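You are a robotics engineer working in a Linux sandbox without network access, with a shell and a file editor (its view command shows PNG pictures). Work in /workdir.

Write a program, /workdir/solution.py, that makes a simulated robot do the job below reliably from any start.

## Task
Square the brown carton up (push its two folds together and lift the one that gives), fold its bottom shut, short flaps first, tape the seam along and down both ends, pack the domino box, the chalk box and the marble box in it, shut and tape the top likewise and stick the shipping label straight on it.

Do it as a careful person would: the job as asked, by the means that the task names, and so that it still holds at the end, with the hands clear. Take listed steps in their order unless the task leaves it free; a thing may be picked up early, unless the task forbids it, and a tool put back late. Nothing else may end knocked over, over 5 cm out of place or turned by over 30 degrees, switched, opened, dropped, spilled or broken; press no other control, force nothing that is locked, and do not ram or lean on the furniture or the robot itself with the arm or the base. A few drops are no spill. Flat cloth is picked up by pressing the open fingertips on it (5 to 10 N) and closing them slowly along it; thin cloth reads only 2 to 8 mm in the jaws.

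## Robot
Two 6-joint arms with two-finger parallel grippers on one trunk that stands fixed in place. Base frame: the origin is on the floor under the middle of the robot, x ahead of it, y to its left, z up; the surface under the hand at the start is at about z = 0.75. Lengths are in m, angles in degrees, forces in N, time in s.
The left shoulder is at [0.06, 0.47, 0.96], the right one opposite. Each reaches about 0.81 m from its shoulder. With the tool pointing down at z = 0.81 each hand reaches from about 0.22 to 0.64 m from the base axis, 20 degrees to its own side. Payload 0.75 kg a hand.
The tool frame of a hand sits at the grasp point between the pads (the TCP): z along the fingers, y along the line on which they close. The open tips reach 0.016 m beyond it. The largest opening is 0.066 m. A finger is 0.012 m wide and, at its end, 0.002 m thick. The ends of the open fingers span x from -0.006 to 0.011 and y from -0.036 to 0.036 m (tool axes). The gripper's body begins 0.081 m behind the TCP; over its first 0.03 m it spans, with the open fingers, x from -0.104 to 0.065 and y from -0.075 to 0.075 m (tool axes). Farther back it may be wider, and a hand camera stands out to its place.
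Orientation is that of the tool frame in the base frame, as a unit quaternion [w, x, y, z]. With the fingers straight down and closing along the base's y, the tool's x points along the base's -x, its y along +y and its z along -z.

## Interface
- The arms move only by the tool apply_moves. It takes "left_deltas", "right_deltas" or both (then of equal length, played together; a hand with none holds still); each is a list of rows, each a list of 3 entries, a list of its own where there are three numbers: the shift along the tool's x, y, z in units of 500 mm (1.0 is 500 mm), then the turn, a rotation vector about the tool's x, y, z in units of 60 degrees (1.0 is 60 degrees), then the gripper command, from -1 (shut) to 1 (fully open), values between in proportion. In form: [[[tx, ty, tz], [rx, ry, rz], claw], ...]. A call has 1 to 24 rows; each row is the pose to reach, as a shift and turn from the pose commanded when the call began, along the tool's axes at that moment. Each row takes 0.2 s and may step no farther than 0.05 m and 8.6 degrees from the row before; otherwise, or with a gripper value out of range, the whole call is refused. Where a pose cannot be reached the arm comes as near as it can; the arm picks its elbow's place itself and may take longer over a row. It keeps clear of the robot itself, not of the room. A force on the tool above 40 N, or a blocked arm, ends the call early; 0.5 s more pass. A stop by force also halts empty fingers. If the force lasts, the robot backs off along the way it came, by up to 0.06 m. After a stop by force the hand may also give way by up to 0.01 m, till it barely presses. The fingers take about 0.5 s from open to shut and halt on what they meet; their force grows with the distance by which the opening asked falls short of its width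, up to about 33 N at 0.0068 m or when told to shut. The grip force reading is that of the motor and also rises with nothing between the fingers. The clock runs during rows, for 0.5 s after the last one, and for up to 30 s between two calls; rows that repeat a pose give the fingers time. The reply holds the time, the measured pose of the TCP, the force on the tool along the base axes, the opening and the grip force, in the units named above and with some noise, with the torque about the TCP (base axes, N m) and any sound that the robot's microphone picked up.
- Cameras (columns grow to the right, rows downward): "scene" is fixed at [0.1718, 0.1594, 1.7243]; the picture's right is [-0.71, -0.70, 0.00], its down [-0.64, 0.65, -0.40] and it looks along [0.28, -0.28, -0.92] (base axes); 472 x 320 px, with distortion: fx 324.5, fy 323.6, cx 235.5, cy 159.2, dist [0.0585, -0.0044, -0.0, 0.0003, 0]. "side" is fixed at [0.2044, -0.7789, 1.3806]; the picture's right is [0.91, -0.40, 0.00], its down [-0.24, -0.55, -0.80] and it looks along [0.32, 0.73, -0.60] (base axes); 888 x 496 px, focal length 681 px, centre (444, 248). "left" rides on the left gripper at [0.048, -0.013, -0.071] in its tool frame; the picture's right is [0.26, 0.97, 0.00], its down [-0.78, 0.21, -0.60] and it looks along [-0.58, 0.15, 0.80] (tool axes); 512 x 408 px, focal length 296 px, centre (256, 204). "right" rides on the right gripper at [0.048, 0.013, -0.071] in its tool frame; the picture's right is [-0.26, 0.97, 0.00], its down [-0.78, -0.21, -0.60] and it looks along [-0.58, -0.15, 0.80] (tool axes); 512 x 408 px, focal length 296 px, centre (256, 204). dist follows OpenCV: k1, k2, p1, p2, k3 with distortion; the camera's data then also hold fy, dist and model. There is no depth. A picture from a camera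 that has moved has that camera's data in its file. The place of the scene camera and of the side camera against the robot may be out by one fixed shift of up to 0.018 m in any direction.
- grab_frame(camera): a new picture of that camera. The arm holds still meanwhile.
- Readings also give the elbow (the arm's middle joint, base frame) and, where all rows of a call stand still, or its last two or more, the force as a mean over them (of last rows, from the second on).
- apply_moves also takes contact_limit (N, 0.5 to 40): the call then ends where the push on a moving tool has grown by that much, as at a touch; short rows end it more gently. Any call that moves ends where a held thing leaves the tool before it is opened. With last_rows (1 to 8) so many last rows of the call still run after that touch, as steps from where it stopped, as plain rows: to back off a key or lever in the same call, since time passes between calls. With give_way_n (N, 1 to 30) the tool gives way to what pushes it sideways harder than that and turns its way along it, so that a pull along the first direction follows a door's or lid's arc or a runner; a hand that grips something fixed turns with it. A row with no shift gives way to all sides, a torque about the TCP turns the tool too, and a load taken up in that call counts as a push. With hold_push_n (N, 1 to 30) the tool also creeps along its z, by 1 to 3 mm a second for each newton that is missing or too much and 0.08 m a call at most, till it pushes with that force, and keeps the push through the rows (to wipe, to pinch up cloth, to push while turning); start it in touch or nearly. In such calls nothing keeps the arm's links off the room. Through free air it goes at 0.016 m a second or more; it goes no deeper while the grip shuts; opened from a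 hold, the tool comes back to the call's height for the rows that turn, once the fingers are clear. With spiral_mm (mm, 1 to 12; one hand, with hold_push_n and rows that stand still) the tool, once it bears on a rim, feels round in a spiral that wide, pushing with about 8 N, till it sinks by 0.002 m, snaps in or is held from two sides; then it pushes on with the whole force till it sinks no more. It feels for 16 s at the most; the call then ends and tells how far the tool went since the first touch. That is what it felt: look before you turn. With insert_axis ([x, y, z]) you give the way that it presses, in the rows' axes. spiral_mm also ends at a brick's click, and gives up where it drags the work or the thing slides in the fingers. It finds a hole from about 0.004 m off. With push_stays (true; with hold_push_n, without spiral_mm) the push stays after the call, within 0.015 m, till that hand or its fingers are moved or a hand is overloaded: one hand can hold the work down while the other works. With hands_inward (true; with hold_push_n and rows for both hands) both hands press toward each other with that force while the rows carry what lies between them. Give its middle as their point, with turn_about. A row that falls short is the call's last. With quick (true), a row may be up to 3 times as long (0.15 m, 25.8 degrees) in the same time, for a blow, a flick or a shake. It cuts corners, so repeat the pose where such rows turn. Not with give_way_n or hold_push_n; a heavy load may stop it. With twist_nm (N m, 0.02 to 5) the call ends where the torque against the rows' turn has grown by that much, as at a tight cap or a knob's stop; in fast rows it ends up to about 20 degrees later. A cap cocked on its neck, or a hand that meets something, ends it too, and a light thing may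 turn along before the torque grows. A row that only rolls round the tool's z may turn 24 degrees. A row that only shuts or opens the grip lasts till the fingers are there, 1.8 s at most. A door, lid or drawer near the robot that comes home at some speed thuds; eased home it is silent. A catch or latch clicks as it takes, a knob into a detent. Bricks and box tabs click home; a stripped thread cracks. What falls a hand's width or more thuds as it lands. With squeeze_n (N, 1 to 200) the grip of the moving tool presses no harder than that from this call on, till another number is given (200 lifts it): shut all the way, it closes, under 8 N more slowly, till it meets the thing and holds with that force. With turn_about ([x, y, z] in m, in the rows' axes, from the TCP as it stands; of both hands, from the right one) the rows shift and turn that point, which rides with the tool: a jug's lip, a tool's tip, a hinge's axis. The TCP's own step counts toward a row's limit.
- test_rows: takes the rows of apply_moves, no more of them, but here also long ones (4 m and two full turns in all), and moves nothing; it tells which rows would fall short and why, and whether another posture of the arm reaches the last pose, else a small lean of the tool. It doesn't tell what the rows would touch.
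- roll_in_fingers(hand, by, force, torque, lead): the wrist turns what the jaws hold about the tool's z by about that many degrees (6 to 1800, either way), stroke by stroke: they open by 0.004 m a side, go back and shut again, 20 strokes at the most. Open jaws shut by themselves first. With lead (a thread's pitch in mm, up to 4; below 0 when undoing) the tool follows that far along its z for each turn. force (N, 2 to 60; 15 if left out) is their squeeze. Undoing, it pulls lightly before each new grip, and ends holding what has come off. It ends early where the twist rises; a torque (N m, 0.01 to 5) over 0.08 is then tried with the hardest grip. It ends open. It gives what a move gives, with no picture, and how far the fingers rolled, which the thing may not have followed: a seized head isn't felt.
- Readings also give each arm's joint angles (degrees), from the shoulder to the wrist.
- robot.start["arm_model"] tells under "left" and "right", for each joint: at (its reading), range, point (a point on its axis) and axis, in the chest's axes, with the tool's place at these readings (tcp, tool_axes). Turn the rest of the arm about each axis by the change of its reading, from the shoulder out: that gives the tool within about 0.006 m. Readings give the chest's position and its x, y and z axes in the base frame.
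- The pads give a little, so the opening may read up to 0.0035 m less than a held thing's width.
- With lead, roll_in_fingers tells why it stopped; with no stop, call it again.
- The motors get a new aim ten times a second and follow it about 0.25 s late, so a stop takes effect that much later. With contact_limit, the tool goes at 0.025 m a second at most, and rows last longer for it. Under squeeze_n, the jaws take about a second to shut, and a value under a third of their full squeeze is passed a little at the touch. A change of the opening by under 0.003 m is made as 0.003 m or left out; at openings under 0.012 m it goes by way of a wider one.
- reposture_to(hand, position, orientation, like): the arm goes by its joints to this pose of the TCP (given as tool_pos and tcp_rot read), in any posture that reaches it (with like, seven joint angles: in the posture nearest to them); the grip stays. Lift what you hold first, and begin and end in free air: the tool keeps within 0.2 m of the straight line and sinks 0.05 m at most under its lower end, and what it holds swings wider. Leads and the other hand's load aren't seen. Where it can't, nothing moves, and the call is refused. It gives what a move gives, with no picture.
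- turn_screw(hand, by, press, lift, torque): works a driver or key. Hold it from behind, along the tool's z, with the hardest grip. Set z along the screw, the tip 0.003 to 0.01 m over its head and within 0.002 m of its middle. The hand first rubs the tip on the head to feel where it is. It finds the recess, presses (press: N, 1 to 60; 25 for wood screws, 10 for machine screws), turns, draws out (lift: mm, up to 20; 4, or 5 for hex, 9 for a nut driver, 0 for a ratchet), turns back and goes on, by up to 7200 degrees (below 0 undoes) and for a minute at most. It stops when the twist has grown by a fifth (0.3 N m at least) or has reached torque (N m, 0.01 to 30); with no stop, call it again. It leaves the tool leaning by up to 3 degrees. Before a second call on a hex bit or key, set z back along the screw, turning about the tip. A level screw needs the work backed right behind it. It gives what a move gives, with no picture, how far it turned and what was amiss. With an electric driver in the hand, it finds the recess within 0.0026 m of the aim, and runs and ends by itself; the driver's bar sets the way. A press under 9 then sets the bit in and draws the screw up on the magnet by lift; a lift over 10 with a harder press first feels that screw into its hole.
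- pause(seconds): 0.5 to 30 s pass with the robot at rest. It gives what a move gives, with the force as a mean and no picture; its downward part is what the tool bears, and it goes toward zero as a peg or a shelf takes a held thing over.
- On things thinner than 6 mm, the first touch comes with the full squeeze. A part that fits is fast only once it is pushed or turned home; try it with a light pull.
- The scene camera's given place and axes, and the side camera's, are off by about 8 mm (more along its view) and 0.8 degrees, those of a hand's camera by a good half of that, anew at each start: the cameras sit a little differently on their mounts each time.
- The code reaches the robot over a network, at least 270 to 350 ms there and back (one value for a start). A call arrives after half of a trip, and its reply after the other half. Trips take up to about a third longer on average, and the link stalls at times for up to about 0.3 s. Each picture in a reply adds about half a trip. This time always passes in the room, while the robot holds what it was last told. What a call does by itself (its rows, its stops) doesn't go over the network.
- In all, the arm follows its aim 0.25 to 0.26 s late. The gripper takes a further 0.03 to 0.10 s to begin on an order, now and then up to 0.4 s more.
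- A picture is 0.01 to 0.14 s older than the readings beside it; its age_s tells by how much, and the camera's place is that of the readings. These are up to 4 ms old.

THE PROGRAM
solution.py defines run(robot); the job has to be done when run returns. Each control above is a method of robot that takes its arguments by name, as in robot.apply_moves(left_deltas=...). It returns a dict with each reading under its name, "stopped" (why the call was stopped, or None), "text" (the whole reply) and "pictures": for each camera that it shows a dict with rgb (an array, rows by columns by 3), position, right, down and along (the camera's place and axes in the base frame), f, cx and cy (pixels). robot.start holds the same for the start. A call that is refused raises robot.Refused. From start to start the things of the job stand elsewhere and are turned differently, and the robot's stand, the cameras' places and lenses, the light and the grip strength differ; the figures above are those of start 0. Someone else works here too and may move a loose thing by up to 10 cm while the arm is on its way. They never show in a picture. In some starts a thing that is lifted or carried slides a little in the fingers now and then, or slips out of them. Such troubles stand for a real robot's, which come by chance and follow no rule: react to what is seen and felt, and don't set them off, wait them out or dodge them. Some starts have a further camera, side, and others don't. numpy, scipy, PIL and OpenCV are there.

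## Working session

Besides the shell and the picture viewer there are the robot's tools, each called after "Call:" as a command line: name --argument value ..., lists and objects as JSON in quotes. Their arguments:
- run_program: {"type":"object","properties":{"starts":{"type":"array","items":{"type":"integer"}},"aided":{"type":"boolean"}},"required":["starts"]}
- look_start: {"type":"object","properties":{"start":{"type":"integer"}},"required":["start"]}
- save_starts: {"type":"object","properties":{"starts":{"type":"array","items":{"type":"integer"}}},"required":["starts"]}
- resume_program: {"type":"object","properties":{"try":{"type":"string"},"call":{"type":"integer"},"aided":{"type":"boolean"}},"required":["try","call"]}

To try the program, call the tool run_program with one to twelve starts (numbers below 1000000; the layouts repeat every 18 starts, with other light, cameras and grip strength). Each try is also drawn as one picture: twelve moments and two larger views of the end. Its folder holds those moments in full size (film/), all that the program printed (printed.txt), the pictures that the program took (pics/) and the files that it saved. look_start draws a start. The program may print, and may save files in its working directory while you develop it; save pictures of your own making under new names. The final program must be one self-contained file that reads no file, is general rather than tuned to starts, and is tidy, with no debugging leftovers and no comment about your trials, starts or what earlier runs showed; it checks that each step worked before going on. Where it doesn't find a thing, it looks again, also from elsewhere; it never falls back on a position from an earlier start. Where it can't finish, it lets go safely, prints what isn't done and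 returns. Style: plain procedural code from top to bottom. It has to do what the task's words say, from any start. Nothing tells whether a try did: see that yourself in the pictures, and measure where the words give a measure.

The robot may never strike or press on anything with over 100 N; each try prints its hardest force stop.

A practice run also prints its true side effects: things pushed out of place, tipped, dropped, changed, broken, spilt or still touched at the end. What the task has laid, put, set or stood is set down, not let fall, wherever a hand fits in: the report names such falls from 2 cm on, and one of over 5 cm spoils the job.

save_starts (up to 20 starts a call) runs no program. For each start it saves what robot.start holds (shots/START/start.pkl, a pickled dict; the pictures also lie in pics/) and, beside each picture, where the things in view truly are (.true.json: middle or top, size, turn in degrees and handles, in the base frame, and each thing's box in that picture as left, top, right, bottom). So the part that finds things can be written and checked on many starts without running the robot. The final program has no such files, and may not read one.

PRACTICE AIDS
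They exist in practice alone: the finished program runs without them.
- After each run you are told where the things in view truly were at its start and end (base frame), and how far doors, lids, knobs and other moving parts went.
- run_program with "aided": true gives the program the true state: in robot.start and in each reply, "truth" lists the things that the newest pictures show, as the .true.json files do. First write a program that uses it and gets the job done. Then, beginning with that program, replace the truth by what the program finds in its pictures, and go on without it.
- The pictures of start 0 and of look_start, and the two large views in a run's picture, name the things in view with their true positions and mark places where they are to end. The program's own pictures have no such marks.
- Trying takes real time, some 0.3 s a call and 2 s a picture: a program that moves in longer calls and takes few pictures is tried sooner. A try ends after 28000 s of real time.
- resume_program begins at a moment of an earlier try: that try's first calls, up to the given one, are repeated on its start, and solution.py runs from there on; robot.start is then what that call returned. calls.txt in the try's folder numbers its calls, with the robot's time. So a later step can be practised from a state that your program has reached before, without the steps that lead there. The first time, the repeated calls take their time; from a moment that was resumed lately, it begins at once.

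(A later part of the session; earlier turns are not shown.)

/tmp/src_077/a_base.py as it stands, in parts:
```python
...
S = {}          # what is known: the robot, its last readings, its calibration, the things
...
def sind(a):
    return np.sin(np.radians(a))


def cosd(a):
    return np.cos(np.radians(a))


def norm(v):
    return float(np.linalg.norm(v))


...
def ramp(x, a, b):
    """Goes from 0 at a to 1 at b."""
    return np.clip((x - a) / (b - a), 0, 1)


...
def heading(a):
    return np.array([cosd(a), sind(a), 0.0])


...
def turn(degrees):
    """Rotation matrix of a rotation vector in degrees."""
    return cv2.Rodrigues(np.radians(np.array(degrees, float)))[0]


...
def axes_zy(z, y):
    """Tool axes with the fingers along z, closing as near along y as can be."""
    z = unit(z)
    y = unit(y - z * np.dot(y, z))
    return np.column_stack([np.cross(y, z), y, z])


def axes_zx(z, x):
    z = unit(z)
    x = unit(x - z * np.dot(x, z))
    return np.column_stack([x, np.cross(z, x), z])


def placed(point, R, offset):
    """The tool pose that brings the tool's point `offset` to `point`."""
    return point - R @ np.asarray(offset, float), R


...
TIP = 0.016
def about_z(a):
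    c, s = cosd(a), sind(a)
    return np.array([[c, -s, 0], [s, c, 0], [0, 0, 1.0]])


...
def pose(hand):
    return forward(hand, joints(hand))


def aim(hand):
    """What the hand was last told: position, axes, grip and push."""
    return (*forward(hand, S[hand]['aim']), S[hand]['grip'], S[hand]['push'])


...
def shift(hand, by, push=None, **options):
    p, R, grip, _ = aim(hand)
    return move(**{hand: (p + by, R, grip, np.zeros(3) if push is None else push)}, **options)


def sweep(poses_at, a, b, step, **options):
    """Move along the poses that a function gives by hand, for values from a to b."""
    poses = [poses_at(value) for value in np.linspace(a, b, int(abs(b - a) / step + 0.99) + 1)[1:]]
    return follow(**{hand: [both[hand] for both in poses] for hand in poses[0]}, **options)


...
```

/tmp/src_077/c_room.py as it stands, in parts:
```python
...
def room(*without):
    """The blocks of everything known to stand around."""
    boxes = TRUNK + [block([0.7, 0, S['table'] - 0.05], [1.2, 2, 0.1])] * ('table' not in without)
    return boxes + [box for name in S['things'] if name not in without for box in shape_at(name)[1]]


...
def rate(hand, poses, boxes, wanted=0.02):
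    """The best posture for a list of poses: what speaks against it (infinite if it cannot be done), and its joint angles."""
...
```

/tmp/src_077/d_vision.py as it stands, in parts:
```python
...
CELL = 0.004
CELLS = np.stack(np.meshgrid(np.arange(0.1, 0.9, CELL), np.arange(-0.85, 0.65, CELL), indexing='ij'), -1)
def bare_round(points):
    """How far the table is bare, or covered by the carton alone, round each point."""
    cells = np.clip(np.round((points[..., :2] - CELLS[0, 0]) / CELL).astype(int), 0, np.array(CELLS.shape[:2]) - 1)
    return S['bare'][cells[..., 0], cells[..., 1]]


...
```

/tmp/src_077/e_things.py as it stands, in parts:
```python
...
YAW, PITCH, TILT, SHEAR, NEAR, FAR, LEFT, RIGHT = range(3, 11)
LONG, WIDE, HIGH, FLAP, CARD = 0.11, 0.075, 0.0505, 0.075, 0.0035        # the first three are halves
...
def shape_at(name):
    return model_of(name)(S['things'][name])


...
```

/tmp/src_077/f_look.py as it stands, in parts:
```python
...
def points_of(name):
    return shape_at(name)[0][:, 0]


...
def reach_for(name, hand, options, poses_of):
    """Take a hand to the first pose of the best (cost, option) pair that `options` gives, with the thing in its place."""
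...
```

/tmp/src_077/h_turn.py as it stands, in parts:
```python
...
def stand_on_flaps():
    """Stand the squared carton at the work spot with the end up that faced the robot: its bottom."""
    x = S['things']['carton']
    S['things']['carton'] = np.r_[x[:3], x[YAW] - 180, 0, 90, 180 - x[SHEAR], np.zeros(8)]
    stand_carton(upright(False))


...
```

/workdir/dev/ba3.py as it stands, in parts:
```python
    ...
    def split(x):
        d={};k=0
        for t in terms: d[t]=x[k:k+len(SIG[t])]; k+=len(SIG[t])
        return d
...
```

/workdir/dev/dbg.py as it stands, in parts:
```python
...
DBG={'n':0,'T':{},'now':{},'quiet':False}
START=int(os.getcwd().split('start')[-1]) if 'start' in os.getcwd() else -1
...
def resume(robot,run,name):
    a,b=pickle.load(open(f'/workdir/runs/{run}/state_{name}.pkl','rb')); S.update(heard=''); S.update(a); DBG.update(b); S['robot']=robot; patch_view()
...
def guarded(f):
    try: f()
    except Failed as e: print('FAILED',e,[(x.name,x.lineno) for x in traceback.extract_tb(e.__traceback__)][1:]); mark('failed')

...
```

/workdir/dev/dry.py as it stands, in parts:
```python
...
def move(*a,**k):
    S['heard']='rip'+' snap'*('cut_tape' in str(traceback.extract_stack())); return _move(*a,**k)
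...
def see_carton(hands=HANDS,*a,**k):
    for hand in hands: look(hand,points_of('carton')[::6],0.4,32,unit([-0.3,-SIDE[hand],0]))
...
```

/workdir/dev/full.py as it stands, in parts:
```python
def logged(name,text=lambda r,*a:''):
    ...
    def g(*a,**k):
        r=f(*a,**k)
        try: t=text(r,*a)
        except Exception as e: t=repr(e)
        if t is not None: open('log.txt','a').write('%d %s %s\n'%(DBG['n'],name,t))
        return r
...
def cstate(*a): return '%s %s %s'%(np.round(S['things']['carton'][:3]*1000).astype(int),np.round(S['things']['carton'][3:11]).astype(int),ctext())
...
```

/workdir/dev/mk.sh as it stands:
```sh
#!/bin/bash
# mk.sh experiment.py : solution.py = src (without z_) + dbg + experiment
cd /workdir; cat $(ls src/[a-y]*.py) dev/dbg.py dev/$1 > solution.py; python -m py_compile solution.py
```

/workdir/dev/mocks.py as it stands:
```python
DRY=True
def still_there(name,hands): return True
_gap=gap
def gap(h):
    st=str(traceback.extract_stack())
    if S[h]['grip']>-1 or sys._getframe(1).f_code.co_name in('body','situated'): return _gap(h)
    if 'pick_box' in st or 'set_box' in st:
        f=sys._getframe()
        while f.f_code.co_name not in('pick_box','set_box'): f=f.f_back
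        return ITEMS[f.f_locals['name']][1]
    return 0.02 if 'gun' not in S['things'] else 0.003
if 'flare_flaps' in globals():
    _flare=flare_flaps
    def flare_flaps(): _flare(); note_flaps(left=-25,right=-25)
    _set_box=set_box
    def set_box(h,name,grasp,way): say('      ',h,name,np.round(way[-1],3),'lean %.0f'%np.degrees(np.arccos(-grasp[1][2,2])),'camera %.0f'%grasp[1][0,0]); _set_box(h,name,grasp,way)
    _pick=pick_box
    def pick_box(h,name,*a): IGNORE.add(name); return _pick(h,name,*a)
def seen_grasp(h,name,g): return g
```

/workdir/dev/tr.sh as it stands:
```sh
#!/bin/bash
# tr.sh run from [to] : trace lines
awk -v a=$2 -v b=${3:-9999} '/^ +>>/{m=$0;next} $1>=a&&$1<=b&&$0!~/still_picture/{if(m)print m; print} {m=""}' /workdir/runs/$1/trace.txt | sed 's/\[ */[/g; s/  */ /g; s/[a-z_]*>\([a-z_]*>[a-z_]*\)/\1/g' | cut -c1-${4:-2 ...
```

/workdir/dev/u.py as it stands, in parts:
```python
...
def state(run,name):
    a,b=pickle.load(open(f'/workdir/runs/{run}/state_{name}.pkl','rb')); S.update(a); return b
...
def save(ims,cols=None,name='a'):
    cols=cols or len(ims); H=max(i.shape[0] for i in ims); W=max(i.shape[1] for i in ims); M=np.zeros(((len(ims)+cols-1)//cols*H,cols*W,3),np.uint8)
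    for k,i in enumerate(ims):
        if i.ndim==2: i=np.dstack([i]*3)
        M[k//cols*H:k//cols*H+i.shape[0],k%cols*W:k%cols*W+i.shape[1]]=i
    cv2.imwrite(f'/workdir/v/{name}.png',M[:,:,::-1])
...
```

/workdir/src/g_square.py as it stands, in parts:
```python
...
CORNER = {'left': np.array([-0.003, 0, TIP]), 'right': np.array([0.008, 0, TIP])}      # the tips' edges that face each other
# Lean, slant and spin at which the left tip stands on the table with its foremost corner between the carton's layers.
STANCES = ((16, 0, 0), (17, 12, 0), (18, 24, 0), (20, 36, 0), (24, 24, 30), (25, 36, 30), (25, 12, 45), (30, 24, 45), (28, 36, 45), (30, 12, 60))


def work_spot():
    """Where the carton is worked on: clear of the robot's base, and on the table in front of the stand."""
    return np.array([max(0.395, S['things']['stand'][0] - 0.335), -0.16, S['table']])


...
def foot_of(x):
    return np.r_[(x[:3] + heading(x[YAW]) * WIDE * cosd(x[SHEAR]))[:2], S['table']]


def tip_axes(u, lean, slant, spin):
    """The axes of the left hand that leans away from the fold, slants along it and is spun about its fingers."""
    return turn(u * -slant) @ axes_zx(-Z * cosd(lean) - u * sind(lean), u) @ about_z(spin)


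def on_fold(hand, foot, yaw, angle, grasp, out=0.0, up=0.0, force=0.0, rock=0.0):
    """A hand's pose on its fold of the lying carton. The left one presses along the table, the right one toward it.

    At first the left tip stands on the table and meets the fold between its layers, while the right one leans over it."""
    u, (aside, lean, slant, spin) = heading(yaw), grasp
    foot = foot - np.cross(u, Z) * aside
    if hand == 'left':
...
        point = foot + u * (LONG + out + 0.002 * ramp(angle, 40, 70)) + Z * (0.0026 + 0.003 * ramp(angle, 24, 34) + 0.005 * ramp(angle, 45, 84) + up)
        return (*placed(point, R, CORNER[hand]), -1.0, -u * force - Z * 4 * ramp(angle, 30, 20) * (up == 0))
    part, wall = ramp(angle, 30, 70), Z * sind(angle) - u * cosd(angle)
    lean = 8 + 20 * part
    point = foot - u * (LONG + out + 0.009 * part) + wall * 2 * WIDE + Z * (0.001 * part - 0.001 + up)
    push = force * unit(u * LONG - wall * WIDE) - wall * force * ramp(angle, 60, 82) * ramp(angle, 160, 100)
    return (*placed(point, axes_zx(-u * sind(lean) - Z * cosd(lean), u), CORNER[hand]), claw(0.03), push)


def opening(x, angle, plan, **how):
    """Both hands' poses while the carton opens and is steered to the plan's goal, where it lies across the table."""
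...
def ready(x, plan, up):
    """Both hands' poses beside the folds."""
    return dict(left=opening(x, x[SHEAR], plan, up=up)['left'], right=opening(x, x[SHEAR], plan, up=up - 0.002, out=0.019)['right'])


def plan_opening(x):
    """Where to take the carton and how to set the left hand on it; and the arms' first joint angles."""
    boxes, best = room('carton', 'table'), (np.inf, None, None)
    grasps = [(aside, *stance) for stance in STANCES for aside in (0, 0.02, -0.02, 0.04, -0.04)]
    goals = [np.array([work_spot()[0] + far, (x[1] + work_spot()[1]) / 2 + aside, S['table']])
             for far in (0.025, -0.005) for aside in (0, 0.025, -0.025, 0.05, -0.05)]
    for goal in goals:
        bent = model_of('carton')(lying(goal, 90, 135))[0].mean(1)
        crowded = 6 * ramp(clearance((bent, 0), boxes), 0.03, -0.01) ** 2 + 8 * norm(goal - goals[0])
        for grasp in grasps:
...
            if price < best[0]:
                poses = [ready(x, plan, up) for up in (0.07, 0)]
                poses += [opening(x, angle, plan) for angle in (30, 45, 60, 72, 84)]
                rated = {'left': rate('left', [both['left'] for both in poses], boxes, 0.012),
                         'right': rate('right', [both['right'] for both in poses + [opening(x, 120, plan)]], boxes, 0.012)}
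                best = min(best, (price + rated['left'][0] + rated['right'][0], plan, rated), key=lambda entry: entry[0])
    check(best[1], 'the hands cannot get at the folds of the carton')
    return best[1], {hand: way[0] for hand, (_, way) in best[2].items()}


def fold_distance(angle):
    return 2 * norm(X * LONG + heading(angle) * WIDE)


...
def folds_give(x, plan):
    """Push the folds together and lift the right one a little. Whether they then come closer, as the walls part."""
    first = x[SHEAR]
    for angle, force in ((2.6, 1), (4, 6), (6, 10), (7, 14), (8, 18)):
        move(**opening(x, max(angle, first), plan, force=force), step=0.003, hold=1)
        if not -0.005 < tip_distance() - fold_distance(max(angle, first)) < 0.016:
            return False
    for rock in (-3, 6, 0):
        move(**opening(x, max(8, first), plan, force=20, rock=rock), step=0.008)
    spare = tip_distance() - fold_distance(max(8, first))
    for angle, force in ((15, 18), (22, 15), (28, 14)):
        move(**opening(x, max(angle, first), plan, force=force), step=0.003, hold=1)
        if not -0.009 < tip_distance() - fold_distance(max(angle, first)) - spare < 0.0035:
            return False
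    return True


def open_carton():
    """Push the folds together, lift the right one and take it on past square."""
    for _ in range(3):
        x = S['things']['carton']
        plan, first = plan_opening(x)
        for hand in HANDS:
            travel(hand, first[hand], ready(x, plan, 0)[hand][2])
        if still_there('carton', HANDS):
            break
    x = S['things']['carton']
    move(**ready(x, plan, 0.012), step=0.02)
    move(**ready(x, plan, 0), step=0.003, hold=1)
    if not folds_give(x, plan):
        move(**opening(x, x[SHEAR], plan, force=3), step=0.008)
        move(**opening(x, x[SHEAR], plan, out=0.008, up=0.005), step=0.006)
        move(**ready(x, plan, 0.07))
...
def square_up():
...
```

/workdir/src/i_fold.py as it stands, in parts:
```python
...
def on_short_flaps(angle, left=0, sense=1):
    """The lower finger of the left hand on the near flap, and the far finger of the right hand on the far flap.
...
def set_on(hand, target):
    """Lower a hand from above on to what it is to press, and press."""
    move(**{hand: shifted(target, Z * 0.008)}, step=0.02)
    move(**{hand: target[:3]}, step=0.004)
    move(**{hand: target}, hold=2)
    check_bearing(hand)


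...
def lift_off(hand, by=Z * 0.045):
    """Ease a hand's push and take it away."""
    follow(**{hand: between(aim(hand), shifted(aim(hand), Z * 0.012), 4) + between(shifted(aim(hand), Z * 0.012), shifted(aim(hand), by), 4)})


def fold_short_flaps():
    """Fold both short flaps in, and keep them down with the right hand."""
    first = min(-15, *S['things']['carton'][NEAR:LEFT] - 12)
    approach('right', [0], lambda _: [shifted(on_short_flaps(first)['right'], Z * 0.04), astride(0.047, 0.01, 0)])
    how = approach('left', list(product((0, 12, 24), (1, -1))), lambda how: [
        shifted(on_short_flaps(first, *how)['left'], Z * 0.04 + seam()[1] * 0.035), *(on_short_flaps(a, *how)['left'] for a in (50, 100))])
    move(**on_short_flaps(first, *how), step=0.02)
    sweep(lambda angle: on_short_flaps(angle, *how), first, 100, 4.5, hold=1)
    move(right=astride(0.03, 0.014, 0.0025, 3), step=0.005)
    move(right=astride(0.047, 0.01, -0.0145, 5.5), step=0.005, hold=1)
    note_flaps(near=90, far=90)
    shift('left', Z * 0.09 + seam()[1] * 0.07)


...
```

```bash
cd /workdir && cat src/d_vision.py | sed -n 1,202p; cat src/k_pack.py
```

```text
# ---------------------------------------------------------------- fitting shapes to pictures

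def line_edges(*corners, piece=0.02):
    """A chain of straight lines cut into short pieces: an array of (start, end)."""
    chains = [np.linspace(a, b, int(norm(np.subtract(b, a)) / piece + 0.7) + 1) for a, b in zip(corners, corners[1:])]
    return np.concatenate([np.stack([chain[:-1], chain[1:]], 1) for chain in chains])


def ring_edges(centre, radius, count, first=0, last=360):
    points = centre + radius * np.array([heading(a) for a in np.linspace(first, last, count + 1)])
    return np.stack([points[:-1], points[1:]], 1)


def block_edges(box):
    centre, R, half = box
    pieces = []
    for k in range(3):
        line = np.linspace(-half[k], half[k], int(half[k] * 100 + 0.63) + 1)[:, None] * R[:, k]
        for i, j in ((1, 1), (1, -1), (-1, 1), (-1, -1)):
            points = centre + line + i * half[k - 1] * R[:, k - 1] + j * half[k - 2] * R[:, k - 2]
            pieces.append(np.stack([points[:-1], points[1:]], 1))
    return np.concatenate(pieces)


def shape_of(blocks):
    """A shape is an array of edge pieces with a list of the blocks that fill it."""
    return np.concatenate([block_edges(box) for box in blocks]), list(blocks)


def moved(shape, p, R):
    return p + shape[0] @ R.T, [(p + R @ centre, R @ axes, half) for centre, axes, half in shape[1]]


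def hidden(eye, points, blocks):
    """Which points are hidden from the eye by the blocks."""
    out = np.zeros(len(points), bool)
    for centre, R, half in blocks:
        start, way = (eye - centre) @ R, (points - eye) @ R + 1e-9
        a, b = (0.0004 - half - start) / way, (half - 0.0004 - start) / way
        near, far = np.minimum(a, b).max(1), np.maximum(a, b).min(1)
        out |= (near < far) & (near < 1) & (far > 0)
    return out


def free_view(shot):
    """The pixels of a picture that show neither the hand's own fingers, nor the other arm, nor a load."""
    if 'free' not in shot:
        free = np.zeros(shot['rgb'].shape[:2], np.uint8)
        free[3:-3, 3:-3] = 1
        for points in shot['masks']:
            points = points[(points - shot['p']) @ shot['R'][:, 2] > 0.008]
            if len(points) > 2:
                hull = cv2.convexHull(np.clip(project(shot, points), -3000, 3000).astype(np.int32))
                cv2.fillConvexPoly(free, hull, 0)
                cv2.polylines(free, [hull], True, 0, 16)
        shot['free'] = free
    return shot['free']


def slopes(shot, blur):
    """The colour steps across the picture's columns and rows, as relative changes."""
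    level = np.log(shot['rgb'].astype(np.float32) + 25)
    level = cv2.GaussianBlur(level + 1.5 * (level - level.mean(2, keepdims=True)), (0, 0), blur)
    return [cv2.Sobel(level, cv2.CV_32F, *way, ksize=1) * 1.25 * (blur + 0.5) for way in ((1, 0), (0, 1))]


def sample(image, pixels):
    flat = pixels.reshape(-1, 2).astype(np.float32)
    padded = np.resize(flat, (len(flat) // 1000 + 1, 1000, 2))
    values = cv2.remap(image, padded, None, cv2.INTER_LINEAR).reshape(padded.size // 2, -1)
    return values[:len(flat)].reshape(pixels.shape[:-1] + values.shape[1:])


def edge_strength(shot, steps, ends, samples=4, most=1.0):
    """How clearly each piece with these ends (..., 2, 2) lies on an edge of the picture, and how much it counts."""
    along = ends[..., 1, :] - ends[..., 0, :]
    length = np.linalg.norm(along, axis=-1) + 1e-6
    pixels = ends[..., :1, :] + (np.arange(samples)[:, None] + 0.5) / samples * along[..., None, :]
    right, down = (sample(image, pixels).mean(-2) for image in steps)
    step = np.linalg.norm(right * along[..., 1:] - down * along[..., :1], axis=-1) / length
    seen = sample(free_view(shot), pixels).min((-1, -2)) * np.minimum(length / 10, 1)
    return (np.log1p(np.minimum(step, most) / 0.03) - 0.7) * seen, seen


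def in_sight(shot, shape, others=()):
    middle = shape[0].mean(1)
    return ~hidden(shot['p'], middle, [*shape[1], *others]) & ((middle - shot['p']) @ shot['R'][:, 2] > 0.03)


def best_shots(shots, shape, count):
    """The pictures that show most of a shape."""
    def shown(shot):
        ends = project(shot, shape[0][in_sight(shot, shape)])
        return (sample(free_view(shot), ends).min((1, 2)) * np.linalg.norm(ends[:, 1] - ends[:, 0], axis=1) ** 0.5).sum()
    return sorted(shots, key=shown, reverse=True)[:count] if len(shots) > count else shots


def distinct(found, keep, angle):
    """The best few places out of (score, x, y, yaw) that differ from each other."""
    best = []
    for _, x, y, yaw in sorted(found, reverse=True):
        if len(best) < keep and all(np.hypot(x - b[0], y - b[1]) > 0.025 or abs(wrap(yaw - b[2])) > angle for b in best):
            best.append((x, y, yaw))
    return best


def edge_places(shots, model, guess, yaws, reach, keep, bare=0.0):
    """The likeliest places of a model within `reach` of a guess and with so much bare table round, going by its edges."""
    line = np.arange(-reach, reach + 0.001, 0.008)
    grid = np.stack(np.meshgrid(line, line, [0], indexing='ij'), -1).reshape(-1, 3)
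    grid = grid[bare_round(guess[:3] + grid) >= bare] if bare else grid
    steps, found = [slopes(shot, 3.5) for shot in shots], []
    for yaw in yaws:
        shape, score = model(np.r_[guess[:3], yaw, guess[4:]]), np.zeros(len(grid))
        for shot, step in zip(shots, steps):
            seen = in_sight(shot, shape)
            pieces = shape[0][seen][::1 + seen.sum() // 90]
            if len(pieces):
                ends = project(shot, grid[:, None, None] + pieces).astype(np.float32)
                score += edge_strength(shot, step, ends, 1, 0.25)[0].sum(1) * seen.sum() / len(pieces)
        found += [(score[k], *(guess[:2] + grid[k, :2]), yaw) for k in np.argsort(-score)[:12]]
    return [np.r_[x, y, guess[2], yaw, guess[4:]] for x, y, yaw in distinct(found, keep, 14)]


def coloured(shot, hue):
    """How well each pixel agrees with a hue in degrees, or with white for None."""
    tone, depth, light = np.moveaxis(cv2.cvtColor(shot['rgb'].astype(np.float32) / 255, cv2.COLOR_RGB2HSV), 2, 0)
    if hue is None:
        return ramp(depth, 0.22, 0.12) * ramp(light, 0.55, 0.7)
    width = 20 if abs(wrap(hue - 20)) < 30 else 32
    return ramp(np.abs(wrap(tone - hue)), width, width / 2) * ramp(depth, 0.12, 0.22) * ramp(light, 0.1, 0.2)


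CELL = 0.004
CELLS = np.stack(np.meshgrid(np.arange(0.1, 0.9, CELL), np.arange(-0.85, 0.65, CELL), indexing='ij'), -1)


def bare_round(points):
    """How far the table is bare, or covered by the carton alone, round each point."""
    cells = np.clip(np.round((points[..., :2] - CELLS[0, 0]) / CELL).astype(int), 0, np.array(CELLS.shape[:2]) - 1)
    return S['bare'][cells[..., 0], cells[..., 1]]


def colour_map(shots, hue, z):
    """How well each cell of the level z agrees with a hue, mostly by the pictures that show it steeply and near."""
    points = np.dstack([CELLS, np.full(CELLS.shape[:2], z)])
    total, count = np.zeros(CELLS.shape[:2]), np.full(CELLS.shape[:2], 0.15)
    for shot in shots:
        pixels = project(shot, points)
        sight = points - shot['p']
        seen = sample(free_view(shot), pixels)[..., 0] * (sight @ shot['R'][:, 2] > 0.03)
        seen = seen * sight[..., 2] ** 2 / (sight ** 2).sum(-1) ** 2
        total, count = total + seen * sample(coloured(shot, hue), pixels)[..., 0], count + seen
    return total / count


def colour_places(shots, hue, z, patches, yaws, keep):
    """The likeliest (x, y, yaw) of a thing whose top at the level z has patches (x, y, length, width) of a hue."""
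    picture_of, found = colour_map(shots, hue, z), []
    line = np.arange(-55, 56) * CELL
    around = np.stack(np.meshgrid(line, line, indexing='ij'), -1)
    for yaw in yaws:
        local = around @ about_z(yaw)[:2, :2]
        outside = np.array([(np.abs(local - patch[:2]) - np.divide(patch[2:], 2)).max(-1) for patch in patches])
        inner, rim = outside.min(0) < 0, (outside.min(0) > 0.014) & (outside[0] < 0.034)
        score = cv2.filter2D(picture_of, -1, inner / inner.sum() - 2.5 * rim / rim.sum(), borderType=cv2.BORDER_CONSTANT)
        peaks = (score > 0.12) & (score == cv2.dilate(score, np.ones((9, 9), np.uint8)))
        found += [(value, *cell, yaw) for value, cell in zip(score[peaks], CELLS[peaks])]
    return distinct(found, keep, 180)


def refine(shots, model, guess, steps, others=(), blurs=(3, 1.6, 1.2, 0.9)):
    """Adjust the parameters of a model that have a step, till its edges lie on the pictures' edges.

    Gives the parameters, the edges' mean strength and their total strength."""
    x, steps = np.array(guess, float), np.diag(steps)[np.nonzero(steps)]
    random, size = np.random.default_rng(0), len(steps)
    for blur in blurs:
        shape, offsets, tables, weights, rates = model(x), np.arange(-15, 16) * blur * 0.4, [], [], []
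        changed = np.array([model(x + step)[0].mean(1) for step in steps])
        for shot in shots:
            seen = in_sight(shot, shape, others)
            ends = project(shot, shape[0][seen])
            normal = (ends[:, 1] - ends[:, 0])[:, ::-1] * [1, -1]
            normal /= np.linalg.norm(normal, axis=1)[:, None] + 1e-9
            table, weight = edge_strength(shot, slopes(shot, blur), ends[:, None] + offsets[:, None, None] * normal[:, None, None])
            rate_of = ((project(shot, changed[:, seen]) - project(shot, shape[0][seen].mean(1))) * normal).sum(-1)
            used = weight[:, 15] > 0
            tables, weights, rates = tables + [table[used]], weights + [weight[used, 15]], rates + [rate_of[:, used]]
        table, rates, kept = np.vstack(tables), np.hstack(rates) / (blur * 0.4), np.zeros((1, size))
        for spread in (blur + 1.5) * 0.82 ** np.arange(20):
            moves = (random.uniform(size=(160, size)) < 3 / size) * random.normal(0, spread, (160, size))
            trials = np.vstack([kept, kept[random.integers(len(kept), size=160)] + moves])
            at = np.clip(15 + trials @ rates, 0, 29.999)
            row, low = np.arange(len(table)), at.astype(int)
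            total = (table[row, low] * (1 + low - at) + table[row, low + 1] * (at - low)).sum(1)
            order = np.argsort(0.02 * (trials ** 2).sum(1) - total)
            kept = trials[order[:2 + int(4 * spread)]]
        x = x + kept[0] @ steps
    return x, float(total[order[0]] / max(np.hstack(weights).sum(), 12)), float(total[order[0]])


# ---------------------------------------------------------------- packing

STOWED = {          # how far toward the carton's near end each box goes, on to which height, and how the hand may lean
    'domino box': (0.032, 0.007, (0, 8)), 'chalk box': (0.035, 0.041, (0, 8)), 'marble box': (-0.0735, 0.007, (22, 27, 32))}


def pack_spot():
    """The carton's place for packing: far to the right, which leaves table that both hands reach."""
    x = upright(True)
    side = x[:3] + np.outer((-0.06, 0, 0.06), X) - Y * (WIDE + 0.01)
    x[1] -= max([far for far in np.arange(0, 0.101, 0.01) if bare_round(side - Y * far).min() > 0.012] or [0])
    x[YAW] = 0
    return x


def flare_flaps():
    """Bend both long flaps outward at once, so that a hand gets down between them."""
    def flaring(hand, angle, option):
        k = LEFT if hand == 'left' else RIGHT
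        return on_edge(k, angle, 0.055, *option, (outward(k) * 2 - Z * 4) * ramp(angle, 5, -22))

    chosen = {hand: approach(hand, list(product((20, 35, 5), (48, 56, 64))), lambda option: [
        shifted(flaring(hand, 8, option), Z * 0.045), flaring(hand, 0, option), flaring(hand, -62, option)]) for hand in HANDS}

    def poses_at(angle, up=0.0):
        return {hand: shifted(flaring(hand, angle, chosen[hand]), Z * up) if up else flaring(hand, angle, chosen[hand]) for hand in HANDS}

    move(**poses_at(8, 0.005), step=0.012)
    sweep(poses_at, 5, -62, 4, hold=1)
    sweep(lambda angle: poses_at(angle, 0.002), -62, -25, 6)
    move(**poses_at(-25, 0.05))


def grasps(name, leans):
    """Ways to hold a box by its sides: the tool's pose in the box's axes, which may be turned to look alike."""
    return [(*placed(Z * (ITEMS[name][2] - 0.014), axes_zx(X * sind(lean) - Z * cosd(lean), X * sense), (0.002, 0, TIP)), more)
            for lean, sense, more in product(leans, (-1, 1), range(0, 360, TOPS[name][4]))]


def holding(place, grasp, grip=-1.0, up=0.0):
    """A hand's pose on a box at this place."""
    return place[:3] + about_z(place[YAW]) @ grasp[0] + Z * up, about_z(place[YAW]) @ grasp[1], grip


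def box_poses(name, x, grasp, way):
    """A hand's poses from over a box at x down to it, and with it through the places of a way."""
    x, grip = x + [0, 0, 0, grasp[2]], claw(ITEMS[name][1])
    lifted, over = holding(x, grasp, grip, way[0][2] - x[2]), holding(way[0], grasp, grip)
    return [holding(x, grasp, 1.0, 0.07), holding(x, grasp, 1.0), lifted, *between(lifted, over, 3)] + [
        holding(place, grasp, grip) for place in way[1:]]


def stowing(name):
    """The places of a box on its way down into the carton."""
    (near, floor, _), (middle, t, _) = STOWED[name], seam()
    return [np.r_[(middle + t * near * part)[:2], middle[2] - HIGH - 0.002 + up, yaw_of(-t)]
            for part, up in ((0.6, 0.195), (0.6, 0.08), (1, 0.07), (1, floor - 0.001))]


def stowing_cost(name, x):
    """What speaks against the right hand packing a box that lies at x."""
    boxes = room(name)
    return min(rate('right', box_poses(name, x, grasp, stowing(name))[:4], boxes)[0] for grasp in grasps(name, STOWED[name][2][:1]))


def pick_box(hand, name, leans, ways):
    """Grip a box and take it to the beginning of the best of some (cost, way) pairs. Gives grasp and way if it is held."""
    def poses_of(option):
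        return box_poses(name, S['things'][name], *option)

    options = [(cost, (grasp, way)) for cost, way in ways for grasp in grasps(name, leans)]
    option = reach_for(name, hand, lambda: options, poses_of)
    above, at, lifted, *_ = poses_of(option)
    move(**{hand: shifted(at, Z * 0.03)})
    move(**{hand: at}, step=0.01, hold=1)
    if pose(hand)[0][2] < at[0][2] + 0.006:
        set_grip(hand, -1, hold=6, squeeze_n=12)
    if not -0.005 < gap(hand) - ITEMS[name][1] < 0.004:
        set_grip(hand, 1.0)
        move(**{hand: above})
        return None
    over = holding(option[1][0], option[0])
    poses = between(aim(hand), (*lifted[:2], -1.0), rows_needed(at, lifted, 0.02))
    if carry(hand, poses + between(poses[-1], over, rows_needed(lifted, over, 0.025))):
        S['things'][name] = option[1][0]
        return option
    find(name)
    return None


def set_box(hand, name, grasp, way):
    """Lower a held box along a way, let go of it and come back."""
    move(**{hand: holding(way[0], grasp)}, step=0.02)
    for place in way[1:]:
        move(**{hand: holding(place, grasp)}, step=0.008 + 0.1 * (place[2] - way[-1][2]), hold=1)
    set_grip(hand, claw(ITEMS[name][1] + 0.011), hold=3)
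    S['things'][name] = way[-1]
    for place in way[-2::-1]:
        move(**{hand: holding(place, grasp, claw(ITEMS[name][1] + 0.011))}, step=0.02)


def hand_over(name):
    """Set a box down with the left hand on bare table where the right one can take it."""
    boxes, ways = room(name, 'table'), []
    for x, y, yaw in product(np.arange(0.24, 0.43, 0.03), np.arange(-0.1, 0.09, 0.02), range(-90, 90, 30)):
        place = np.array([x, y, S['table'] - 0.001, yaw])
        points = model_of(name)(place)[0][:, 0]
        if bare_round(points).min() > 0.01 and clearance((points, 0), boxes) > 0.025:
            ways.append((stowing_cost(name, place), [place + [0, 0, 0.075, 0], place]))
    option = pick_box('left', name, (0, 14), sorted(ways, key=lambda pair: pair[0])[:40])
    if option:
        set_box('left', name, *option)


def stow(name):
    """Set a box into the carton with the right hand, and see where it has come to lie."""
    option = pick_box('right', name, STOWED[name][2], [(0, stowing(name))])
    if option:
        before = S['things']['carton']
        see_carton(['left'])
        if norm(S['things']['carton'][:2] - before[:2]) < 0.008:
            S['things']['carton'] = before
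        set_box('right', name, option[0], stowing(name))
        still_there('carton', ['right'])
        still_there(name, ['right'])


def in_carton(name):
    middle, t, w = seam()
    off = S['things'][name][:3] - middle
    return abs(off @ t) < LONG and abs(off @ w) < WIDE and off[2] < 0


def pack():
    flare_flaps()
    note_flaps(left=-28, right=-28)
    see_carton(flaps=(LEFT, RIGHT))
    for name in ITEMS:
        for _ in range(6):
            if in_carton(name):
                break
            if stowing_cost(name, S['things'][name]) < 3:
                stow(name)
            else:
                hand_over(name)
        check(in_carton(name), f'the {name} is not in the carton')
    for name in ITEMS:
        del S['things'][name]
```

```bash
cd /workdir
cat > /tmp/q.py <<'E'
exec(open('/workdir/dev/u.py').read())
ims=[]
for st in open('/workdir/dev/all.txt').read().split():
  S.clear(); state(*st.split(':')); im=np.dstack([(np.clip(S['bare']*8000,0,200)+(S['bare']>0)*55).astype(np.uint8)]*3)
  im=cv2.resize(im,None,fx=2,fy=2,interpolation=cv2.INTER_NEAREST)
  for n in S['things']:
    for a,b in (shape_at(n)[0][:,:,:2]-CELLS[0,0])/CELL*2: cv2.line(im,(int(a[1]),int(a[0])),(int(b[1]),int(b[0])),(255,0,0) if n=='carton' else (0,160,255))
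  print(st,bare_round(points_of('carton')).min())
  ims.append(im[20:330,60:620][::-1,::-1].copy())
save(ims,3)
E
python /tmp/q.py
```

```text
009_start0:survey 0.011460001
009_start1:survey 0.015280001
060_start2:survey 0.019100001
060_start3:survey 0.015280001
060_start4:survey 0.0038200002
060_start5:survey 0.019100001
060_start6:survey 0.026740002
009_start7:survey 0.034380004
060_start8:survey 0.016937202
```

View /workdir/v/a.png

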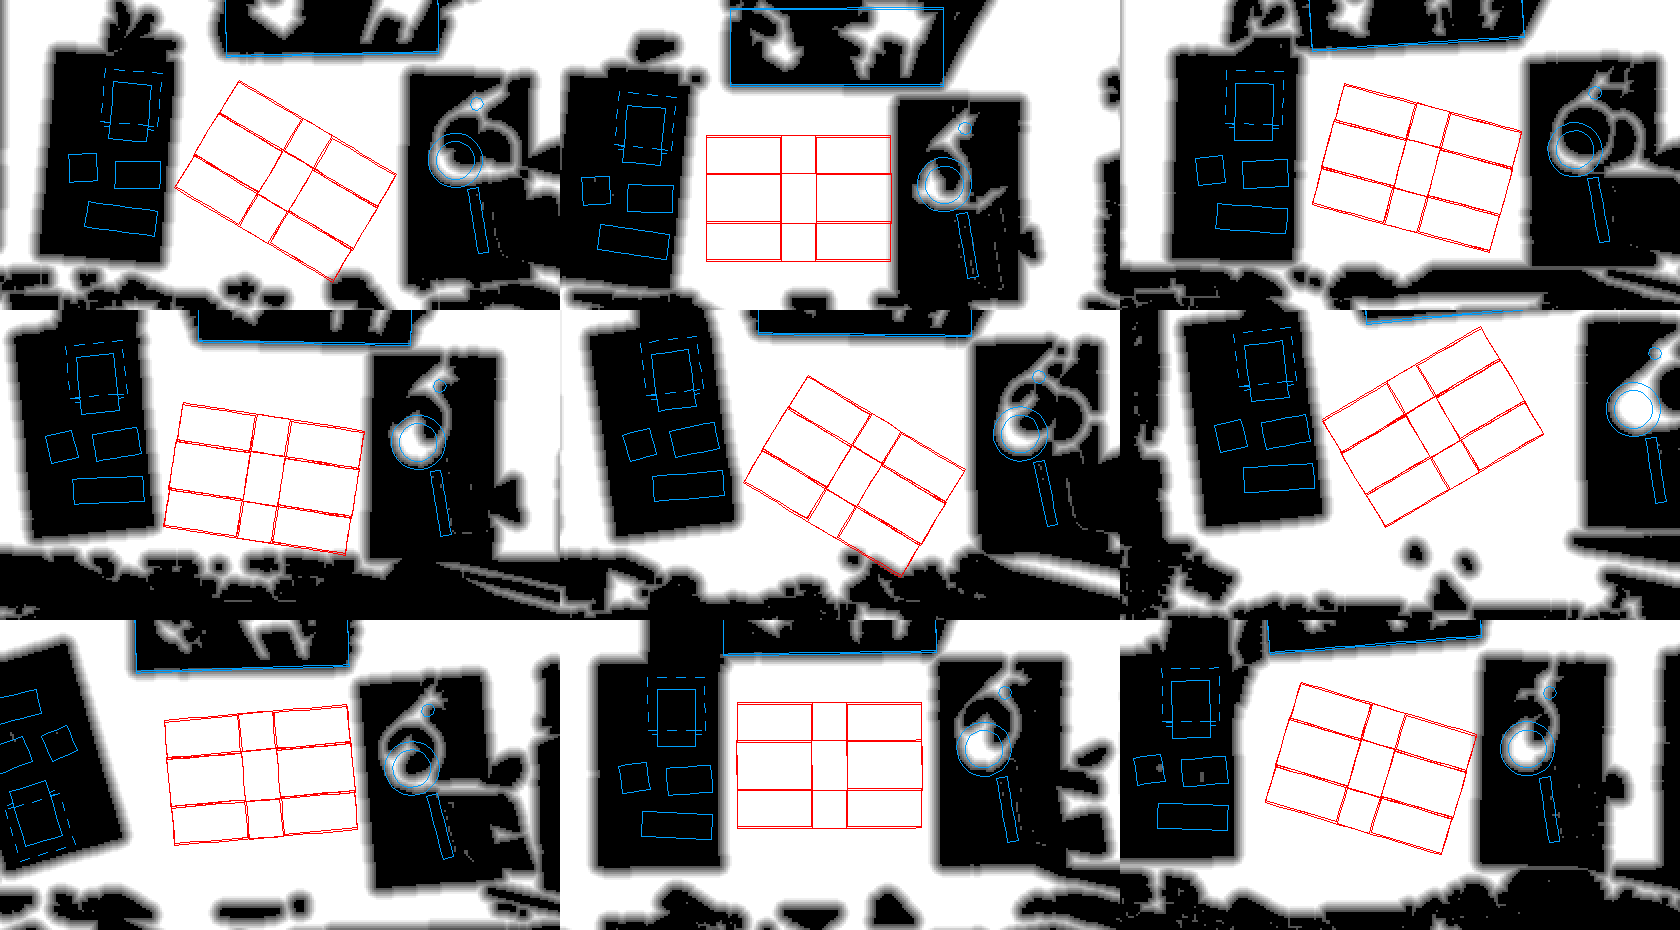

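```bash
cd /workdir && python - <<'E'
s=open('src/g_square.py').read()
s=s.replace("""STANCES = ((16, 0, 0), (17, 12, 0), (18, 24, 0), (20, 36, 0), (24, 24, 30), (25, 36, 30), (25, 12, 45), (30, 24, 45), (28, 36, 45), (30, 12, 60))
""","""STANCES = ((16, 0), (17, 12), (18, 24), (20, 36))
GRASPS = [(16 * abs(aside) + 0.02 * slant, (aside, lean, slant)) for lean, slant in STANCES for aside in (0, 0.02, -0.02, 0.035)]
""").replace("# Lean, slant and spin at which","# Lean and slant at which")
a=s.index('def tip_axes'); b=s.index('def on_fold')
s=s[:a]+s[b:]
s=s.replace("(aside, lean, slant, spin) = heading","(aside, lean, slant) = heading")
s=s.replace("""        R = tip_axes(u, lean + rock + (47 - lean) * ramp(angle, 45, 84), slant * ramp(angle, 84, 45), spin * ramp(angle, 70, 35))
""","""        lean += rock + (47 - lean) * ramp(angle, 45, 84)
        R = turn(u * -slant * ramp(angle, 84, 45)) @ axes_zx(-Z * cosd(lean) - u * sind(lean), u)
""")
s=s.replace("""    grasps = [(aside, *stance) for stance in STANCES for aside in (0, 0.02, -0.02, 0.04, -0.04)]
""","")
s=s.replace("""        for grasp in grasps:
            price, plan = crowded + np.abs(grasp) @ [16, 0, 0.02, 0.02], (goal, grasp)
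""","""        for cost, grasp in GRASPS:
            price, plan = crowded + cost, (goal, grasp)
""")
s=s.replace("poses = [ready(x, plan, up) for up in (0.07, 0)]","poses = [ready(x, plan, 0.07), ready(x, plan, 0), opening(x, x[SHEAR], plan, rock=5)]")
s=s.replace("for rock in (-3, 6, 0):","for rock in (-3, 5, 0):")
s=s.replace("""def fold_distance(angle):""",'''def flat_spot():
    """The place for the flat carton, between the boards, at which the left hand gets best at its fold."""
    def cost(place):
        ends = place[:3] + np.array(list(product((-0.185, 0.185), (-0.12, 0, 0.12), [0]))) @ about_z(place[YAW]).T
        stance = min(price + rate('left', [on_fold('left', foot_of(place), place[YAW], 2, grasp, rock=rock) for rock in (-3, 5)], boxes)[0]
                     for price, grasp in GRASPS)
        return stance + 5 * ramp(bare_round(ends[[1, 2, 4, 5]]).min(), 0.025, 0) ** 2 + (place is not x) * (0.6 + 6 * norm(place[:2] - x[:2]))

    x, boxes = S['things']['carton'], room('carton', 'table')
    return min([x] + [np.r_[work_spot()[0] + far, x[1] + aside, x[2], 90, x[PITCH:]]
                      for far in (-0.025, 0, 0.025) for aside in np.arange(-0.05, 0.031, 0.01)], key=cost)


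def slide_flat(goal):
    """Press the open right hand on the middle of the flat carton and slide it to the goal."""
    def on_middle(place, sense, up=0.0, force=0.0):
        point = np.r_[place[:2], S['table'] + 2 * CARD + 0.002 + up]
        return (*placed(point, axes_zy(-Z, heading(place[YAW] + sense)), (0.0025, 0, TIP)), 1.0, -Z * force)

    sense = reach_for('carton', 'right', lambda: [(0, 0), (0, 180), (0.3, 90), (0.3, -90)], lambda sense: [
        on_middle(S['things']['carton'], sense, 0.14), on_middle(S['things']['carton'], sense), on_middle(goal, sense)])
    x = S['things']['carton']
    set_on('right', on_middle(x, sense, 0, 6))
    move(right=on_middle(goal, sense, 0, 6), step=0.01, hold=1)
    lift_off('right', Z * 0.1)
    S['things']['carton'] = goal
    see_carton(guesses=[x])


def fold_distance(angle):''')
s=s.replace('''    """Push the folds together, lift the right one and take it on past square."""
''','''    """Push the folds together, lift the right one and take it on past square."""
    for _ in range(3):
        goal = flat_spot()
        if goal is S['things']['carton'] or S['things']['carton'][SHEAR] > 20:
            break
        slide_flat(goal)
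''')
open('src/g_square.py','w').write(s)
E
cat > dev/e60.py <<'E'
def stages():
    DBG['worst']={}
    say('   ',S['things']['carton'][:4],flat_spot()[:4])
    global plan_opening
    if not hasattr(plan_opening,'o'):
        o=plan_opening
        def plan_opening(x): r=o(x); say('   ',r[0]); return r
        plan_opening.o=1
    square_up(); stand_on_flaps(); say('   ',{k:(round(v[0]),v[1]) for k,v in DBG['worst'].items()})
E
time python dev/dry.py e60.py $(cat dev/all.txt)
```

```text
009_start0
    [ 0.3978 -0.1815  0.7567 59.1523] [ 0.395  -0.1815  0.7567 90.    ]
    (array([ 0.42  , -0.1958,  0.7507]), (0, 16, 0))
    {'lim': (13, 'open_carton:155'), 'l:chalk box': (19, 'folds_give:124'), 'r:trunk': (19, 'carry_carton:60')}
    ok, robot time 124 cpu 5
009_start1
    [ 0.3634 -0.0871  0.7546 90.0019] [ 0.3634 -0.0871  0.7546 90.0019]
    (array([ 0.42  , -0.1235,  0.7486]), (0, 16, 0))
    {'r:gun': (17, 'open_carton:149'), 'l:chalk box': (18, 'folds_give:124'), 'lim': (16, 'carry_carton:64'), 'r:trunk': (16, 'carry_carton:60')}
    ok, robot time 112 cpu 4
060_start2
    [ 0.4241 -0.2042  0.7603 74.9174] [ 0.42   -0.1942  0.7603 90.    ]
    (array([ 0.42  , -0.2021,  0.7543]), (0, 16, 0))
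    {'lim': (12, 'open_carton:155'), 'l:chalk box': (13, 'open_carton:157'), 'l:label': (23, 'folds_give:124'), 'r:trunk': (21, 'reach_for:145')}
    ok, robot time 129 cpu 5
060_start3
    [ 0.4222 -0.1381  0.7576 81.1553] [ 0.4222 -0.1381  0.7576 81.1553]
    (array([ 0.42  , -0.149 ,  0.7516]), (0, 16, 0))
    {'lim': (10, 'look:24'), 'l:domino box': (7, 'open_carton:157'), 'l:chalk box': (18, 'open_carton:155'), 'r:trunk': (20, 'carry_carton:60')}
    ok, robot time 114 cpu 5
060_start4
    [ 0.4277 -0.1984  0.7598 58.9188] [ 0.42   -0.1884  0.7598 90.    ]
    (array([ 0.42  , -0.1992,  0.7538]), (0, 16, 0))
    {'lim': (13, 'open_carton:155'), 'l:domino box': (14, 'open_carton:155'), 'r:trunk': (20, 'carry_carton:59')}
    ok, robot time 123 cpu 5
060_start5
    [  0.5255  -0.2361   0.7584 120.5027] [ 0.3911 -0.2461  0.7584 90.    ]
    (array([ 0.4111, -0.253 ,  0.7524]), (0.035, 16, 0))
    {'lim': (9, 'open_carton:155'), 'l:domino box': (9, 'open_carton:157'), 'r:trunk': (20, 'carry_carton:60')}
    ok, robot time 129 cpu 5
060_start6
    [ 0.4498 -0.132   0.758  94.9278] [ 0.4498 -0.132   0.758  94.9278]
    (array([ 0.42 , -0.146,  0.752]), (0, 16, 0))
    {'lim': (15, 'look:24'), 'r:trunk': (20, 'carry_carton:60')}
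    ok, robot time 113 cpu 4
009_start7
    [ 0.4691 -0.149   0.7577 90.1446] [ 0.42   -0.159   0.7577 90.    ]
    (array([ 0.42  , -0.1845,  0.7517]), (0, 16, 0))
    {'lim': (15, 'open_carton:155'), 'l:chalk box': (13, 'folds_give:124'), 'l:domino box': (23, 'folds_give:124'), 'r:trunk': (20, 'carry_carton:60')}
    ok, robot time 128 cpu 6
060_start8
    [ 0.463  -0.1123  0.7568 73.4198] [ 0.463  -0.1123  0.7568 73.4198]
    (array([ 0.42  , -0.1361,  0.7508]), (0, 17, 12))
    {'lim': (15, 'look:24'), 'l:chalk box': (23, 'folds_give:124'), 'l:label': (22, 'folds_give:124'), 'r:trunk': (19, 'carry_carton:60')}
    ok, robot time 115 cpu 4
real	0m43.107s
user	0m43.237s
sys	0m0.054s
```

```bash
cd /workdir && bash dev/tr.sh 080_start3 97 112 260; cat dev/e62.py | tail -8
```

```text
98 t=226 g>fold_short_flapsapproach>travel R [497 -185 1039] e[-2 -2 -2] F[-10 -5 -3] g65.9 | C[404 -155 876] y-21.4 up[0 -90 0] th82 
99 t=229 g>fold_short_flapsapproach>travel L [257 -82 1044] e[-2 1 0] F[-1 11 -3] g36.0 | C[404 -155 876] y-21.4 up[0 -90 0] th82 
100 t=230 g>fold_short_flaps L [291 -95 1003] e[0 1 -1] F[-3 12 -2] g36.0 R [499 -182 999] e[0 1 -2] F[10 6 3] g65.9 | C[404 -155 876] y-21.4 up[0 -90 0] th82 
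101 t=236 g>fold_short_flaps>sweep L [343 -116 953] e[5 0 15] F[6 -13 5] g13.0 R [437 -159 952] e[0 0 7] F[2 0 6] g65.9 | C[401 -157 876] y-22.8 up[0 -90 0] th87 ft=3 lbo=93 rbo=77
102 t=237 g>fold_short_flaps>sweep L [340 -114 948] e[2 1 10] F[6 -13 5] g13.0 R [438 -159 942] e[1 -1 -2] F[3 1 6] g65.9 | C[401 -157 876] y-22.8 up[0 -90 0] th87 ft=3 lbo=103 rbo=83
103 t=239 g>fold_short_flaps R [419 -150 938] e[2 -1 1] F[9 4 3] g65.9 | C[400 -157 876] y-22.8 up[0 -90 0] th87 ft=2 lbo=103 rbo=83
104 t=242 g>fold_short_flaps R [402 -149 919] e[3 -4 -1] F[11 5 4] g65.5 | C[391 -158 876] y-23.0 up[0 -90 0] th87 lbo=110 rbo=88
105 t=244 g>fold_short_flaps>shift L [270 -88 1028] e[-3 0 0] F[1 -8 -1] g10.8 | C[390 -157 876] y-22.9 up[0 -90 0] th87 lbo=110 rbo=88
106 t=246 g>fold_long_flapsfold_long_flap>approach>travel L [275 -123 1046] e[1 1 1] F[2 -10 -1] g0.0 | C[390 -157 876] y-22.9 up[0 -90 0] th87 lbo=110 rbo=88
107 t=248 g>fold_long_flapsfold_long_flap>approachtravel>reposture | C[389 -157 876] y-22.9 up[0 -90 0] th87 lbo=110 rbo=88
108 t=250 g>fold_long_flapsfold_long_flap>approach>travel L [353 -57 1056] e[-1 3 -4] F[5 -8 -3] g0.0 | C[389 -157 876] y-22.9 up[0 -90 0] th87 lbo=110 rbo=88
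109 t=251 g>fold_long_flapsfold_long_flap>set_on L [354 -58 1026] e[0 2 -1] F[1 -2 3] g0.0 | C[389 -157 876] y-22.9 up[0 -90 0] th87 lbo=110 rbo=88
110 t=253 g>fold_long_flapsfold_long_flap>set_on L [355 -59 1017] e[1 1 -2] F[-2 1 3] g0.0 | C[389 -157 876] y-22.9 up[0 -90 0] th87 lbo=109 rbo=87
111 t=254 g>fold_long_flapsfold_long_flap>set_on L [355 -59 1017] e[0 1 -2] F[0 2 7] g0.0 | C[389 -157 876] y-22.9 up[0 -90 0] th87 lbo=109 rbo=87
112 t=257 g>fold_long_flapsfold_long_flap>sweep L [334 -108 999] e[-1 -1 -2] F[-4 10 8] g0.0 | C[389 -157 876] y-22.8 up[0 -90 0] th87 fbo=41 lbo=109 rbo=87
        globals()[step.__name__]()
    for h in HANDS: park(h)
    print('DONE')

logged('folds_give',lambda r,x,plan:(r,plan[1])); logged('overbend',cstate); logged('see_carton',cstate)
def stages(): square_up(); stand_on_flaps(); fold_short_flaps()
def run(robot):
    resume(robot,'077_start%d'%START,'survey1'); DBG['quiet']=True; guarded(stages)
```

```bash
cd /workdir && python - <<'E'
s=open('src/i_fold.py').read()
s=s.replace("""    sweep(lambda angle: on_short_flaps(angle, *how), first, 100, 4.5, hold=1)
""","""    sweep(lambda angle: on_short_flaps(angle, *how), first, 100, 4.5, hold=1)
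    for _ in range(3):
        if pose('left')[0][2] > aim('left')[0][2] + 0.004:
            shift('left', 0 * Z, S['left']['push'] - Z * 2, hold=2)
""")
open('src/i_fold.py','w').write(s)
E
cat >> dev/full.py <<'E'
logged('slide_flat',lambda r,g:'%s %s'%(np.round(g[:4],3),cstate()))
E
cat dev/full.py > dev/e63.py; cat >> dev/e63.py <<'E'
logged('see_carton',cstate)
def stages(): square_up(); stand_on_flaps(); fold_short_flaps()
def run(robot):
    resume(robot,'077_start%d'%START,'survey1'); DBG['quiet']=True; guarded(stages)
E
bash dev/mk.sh e63.py
```

```text
(no output)
```

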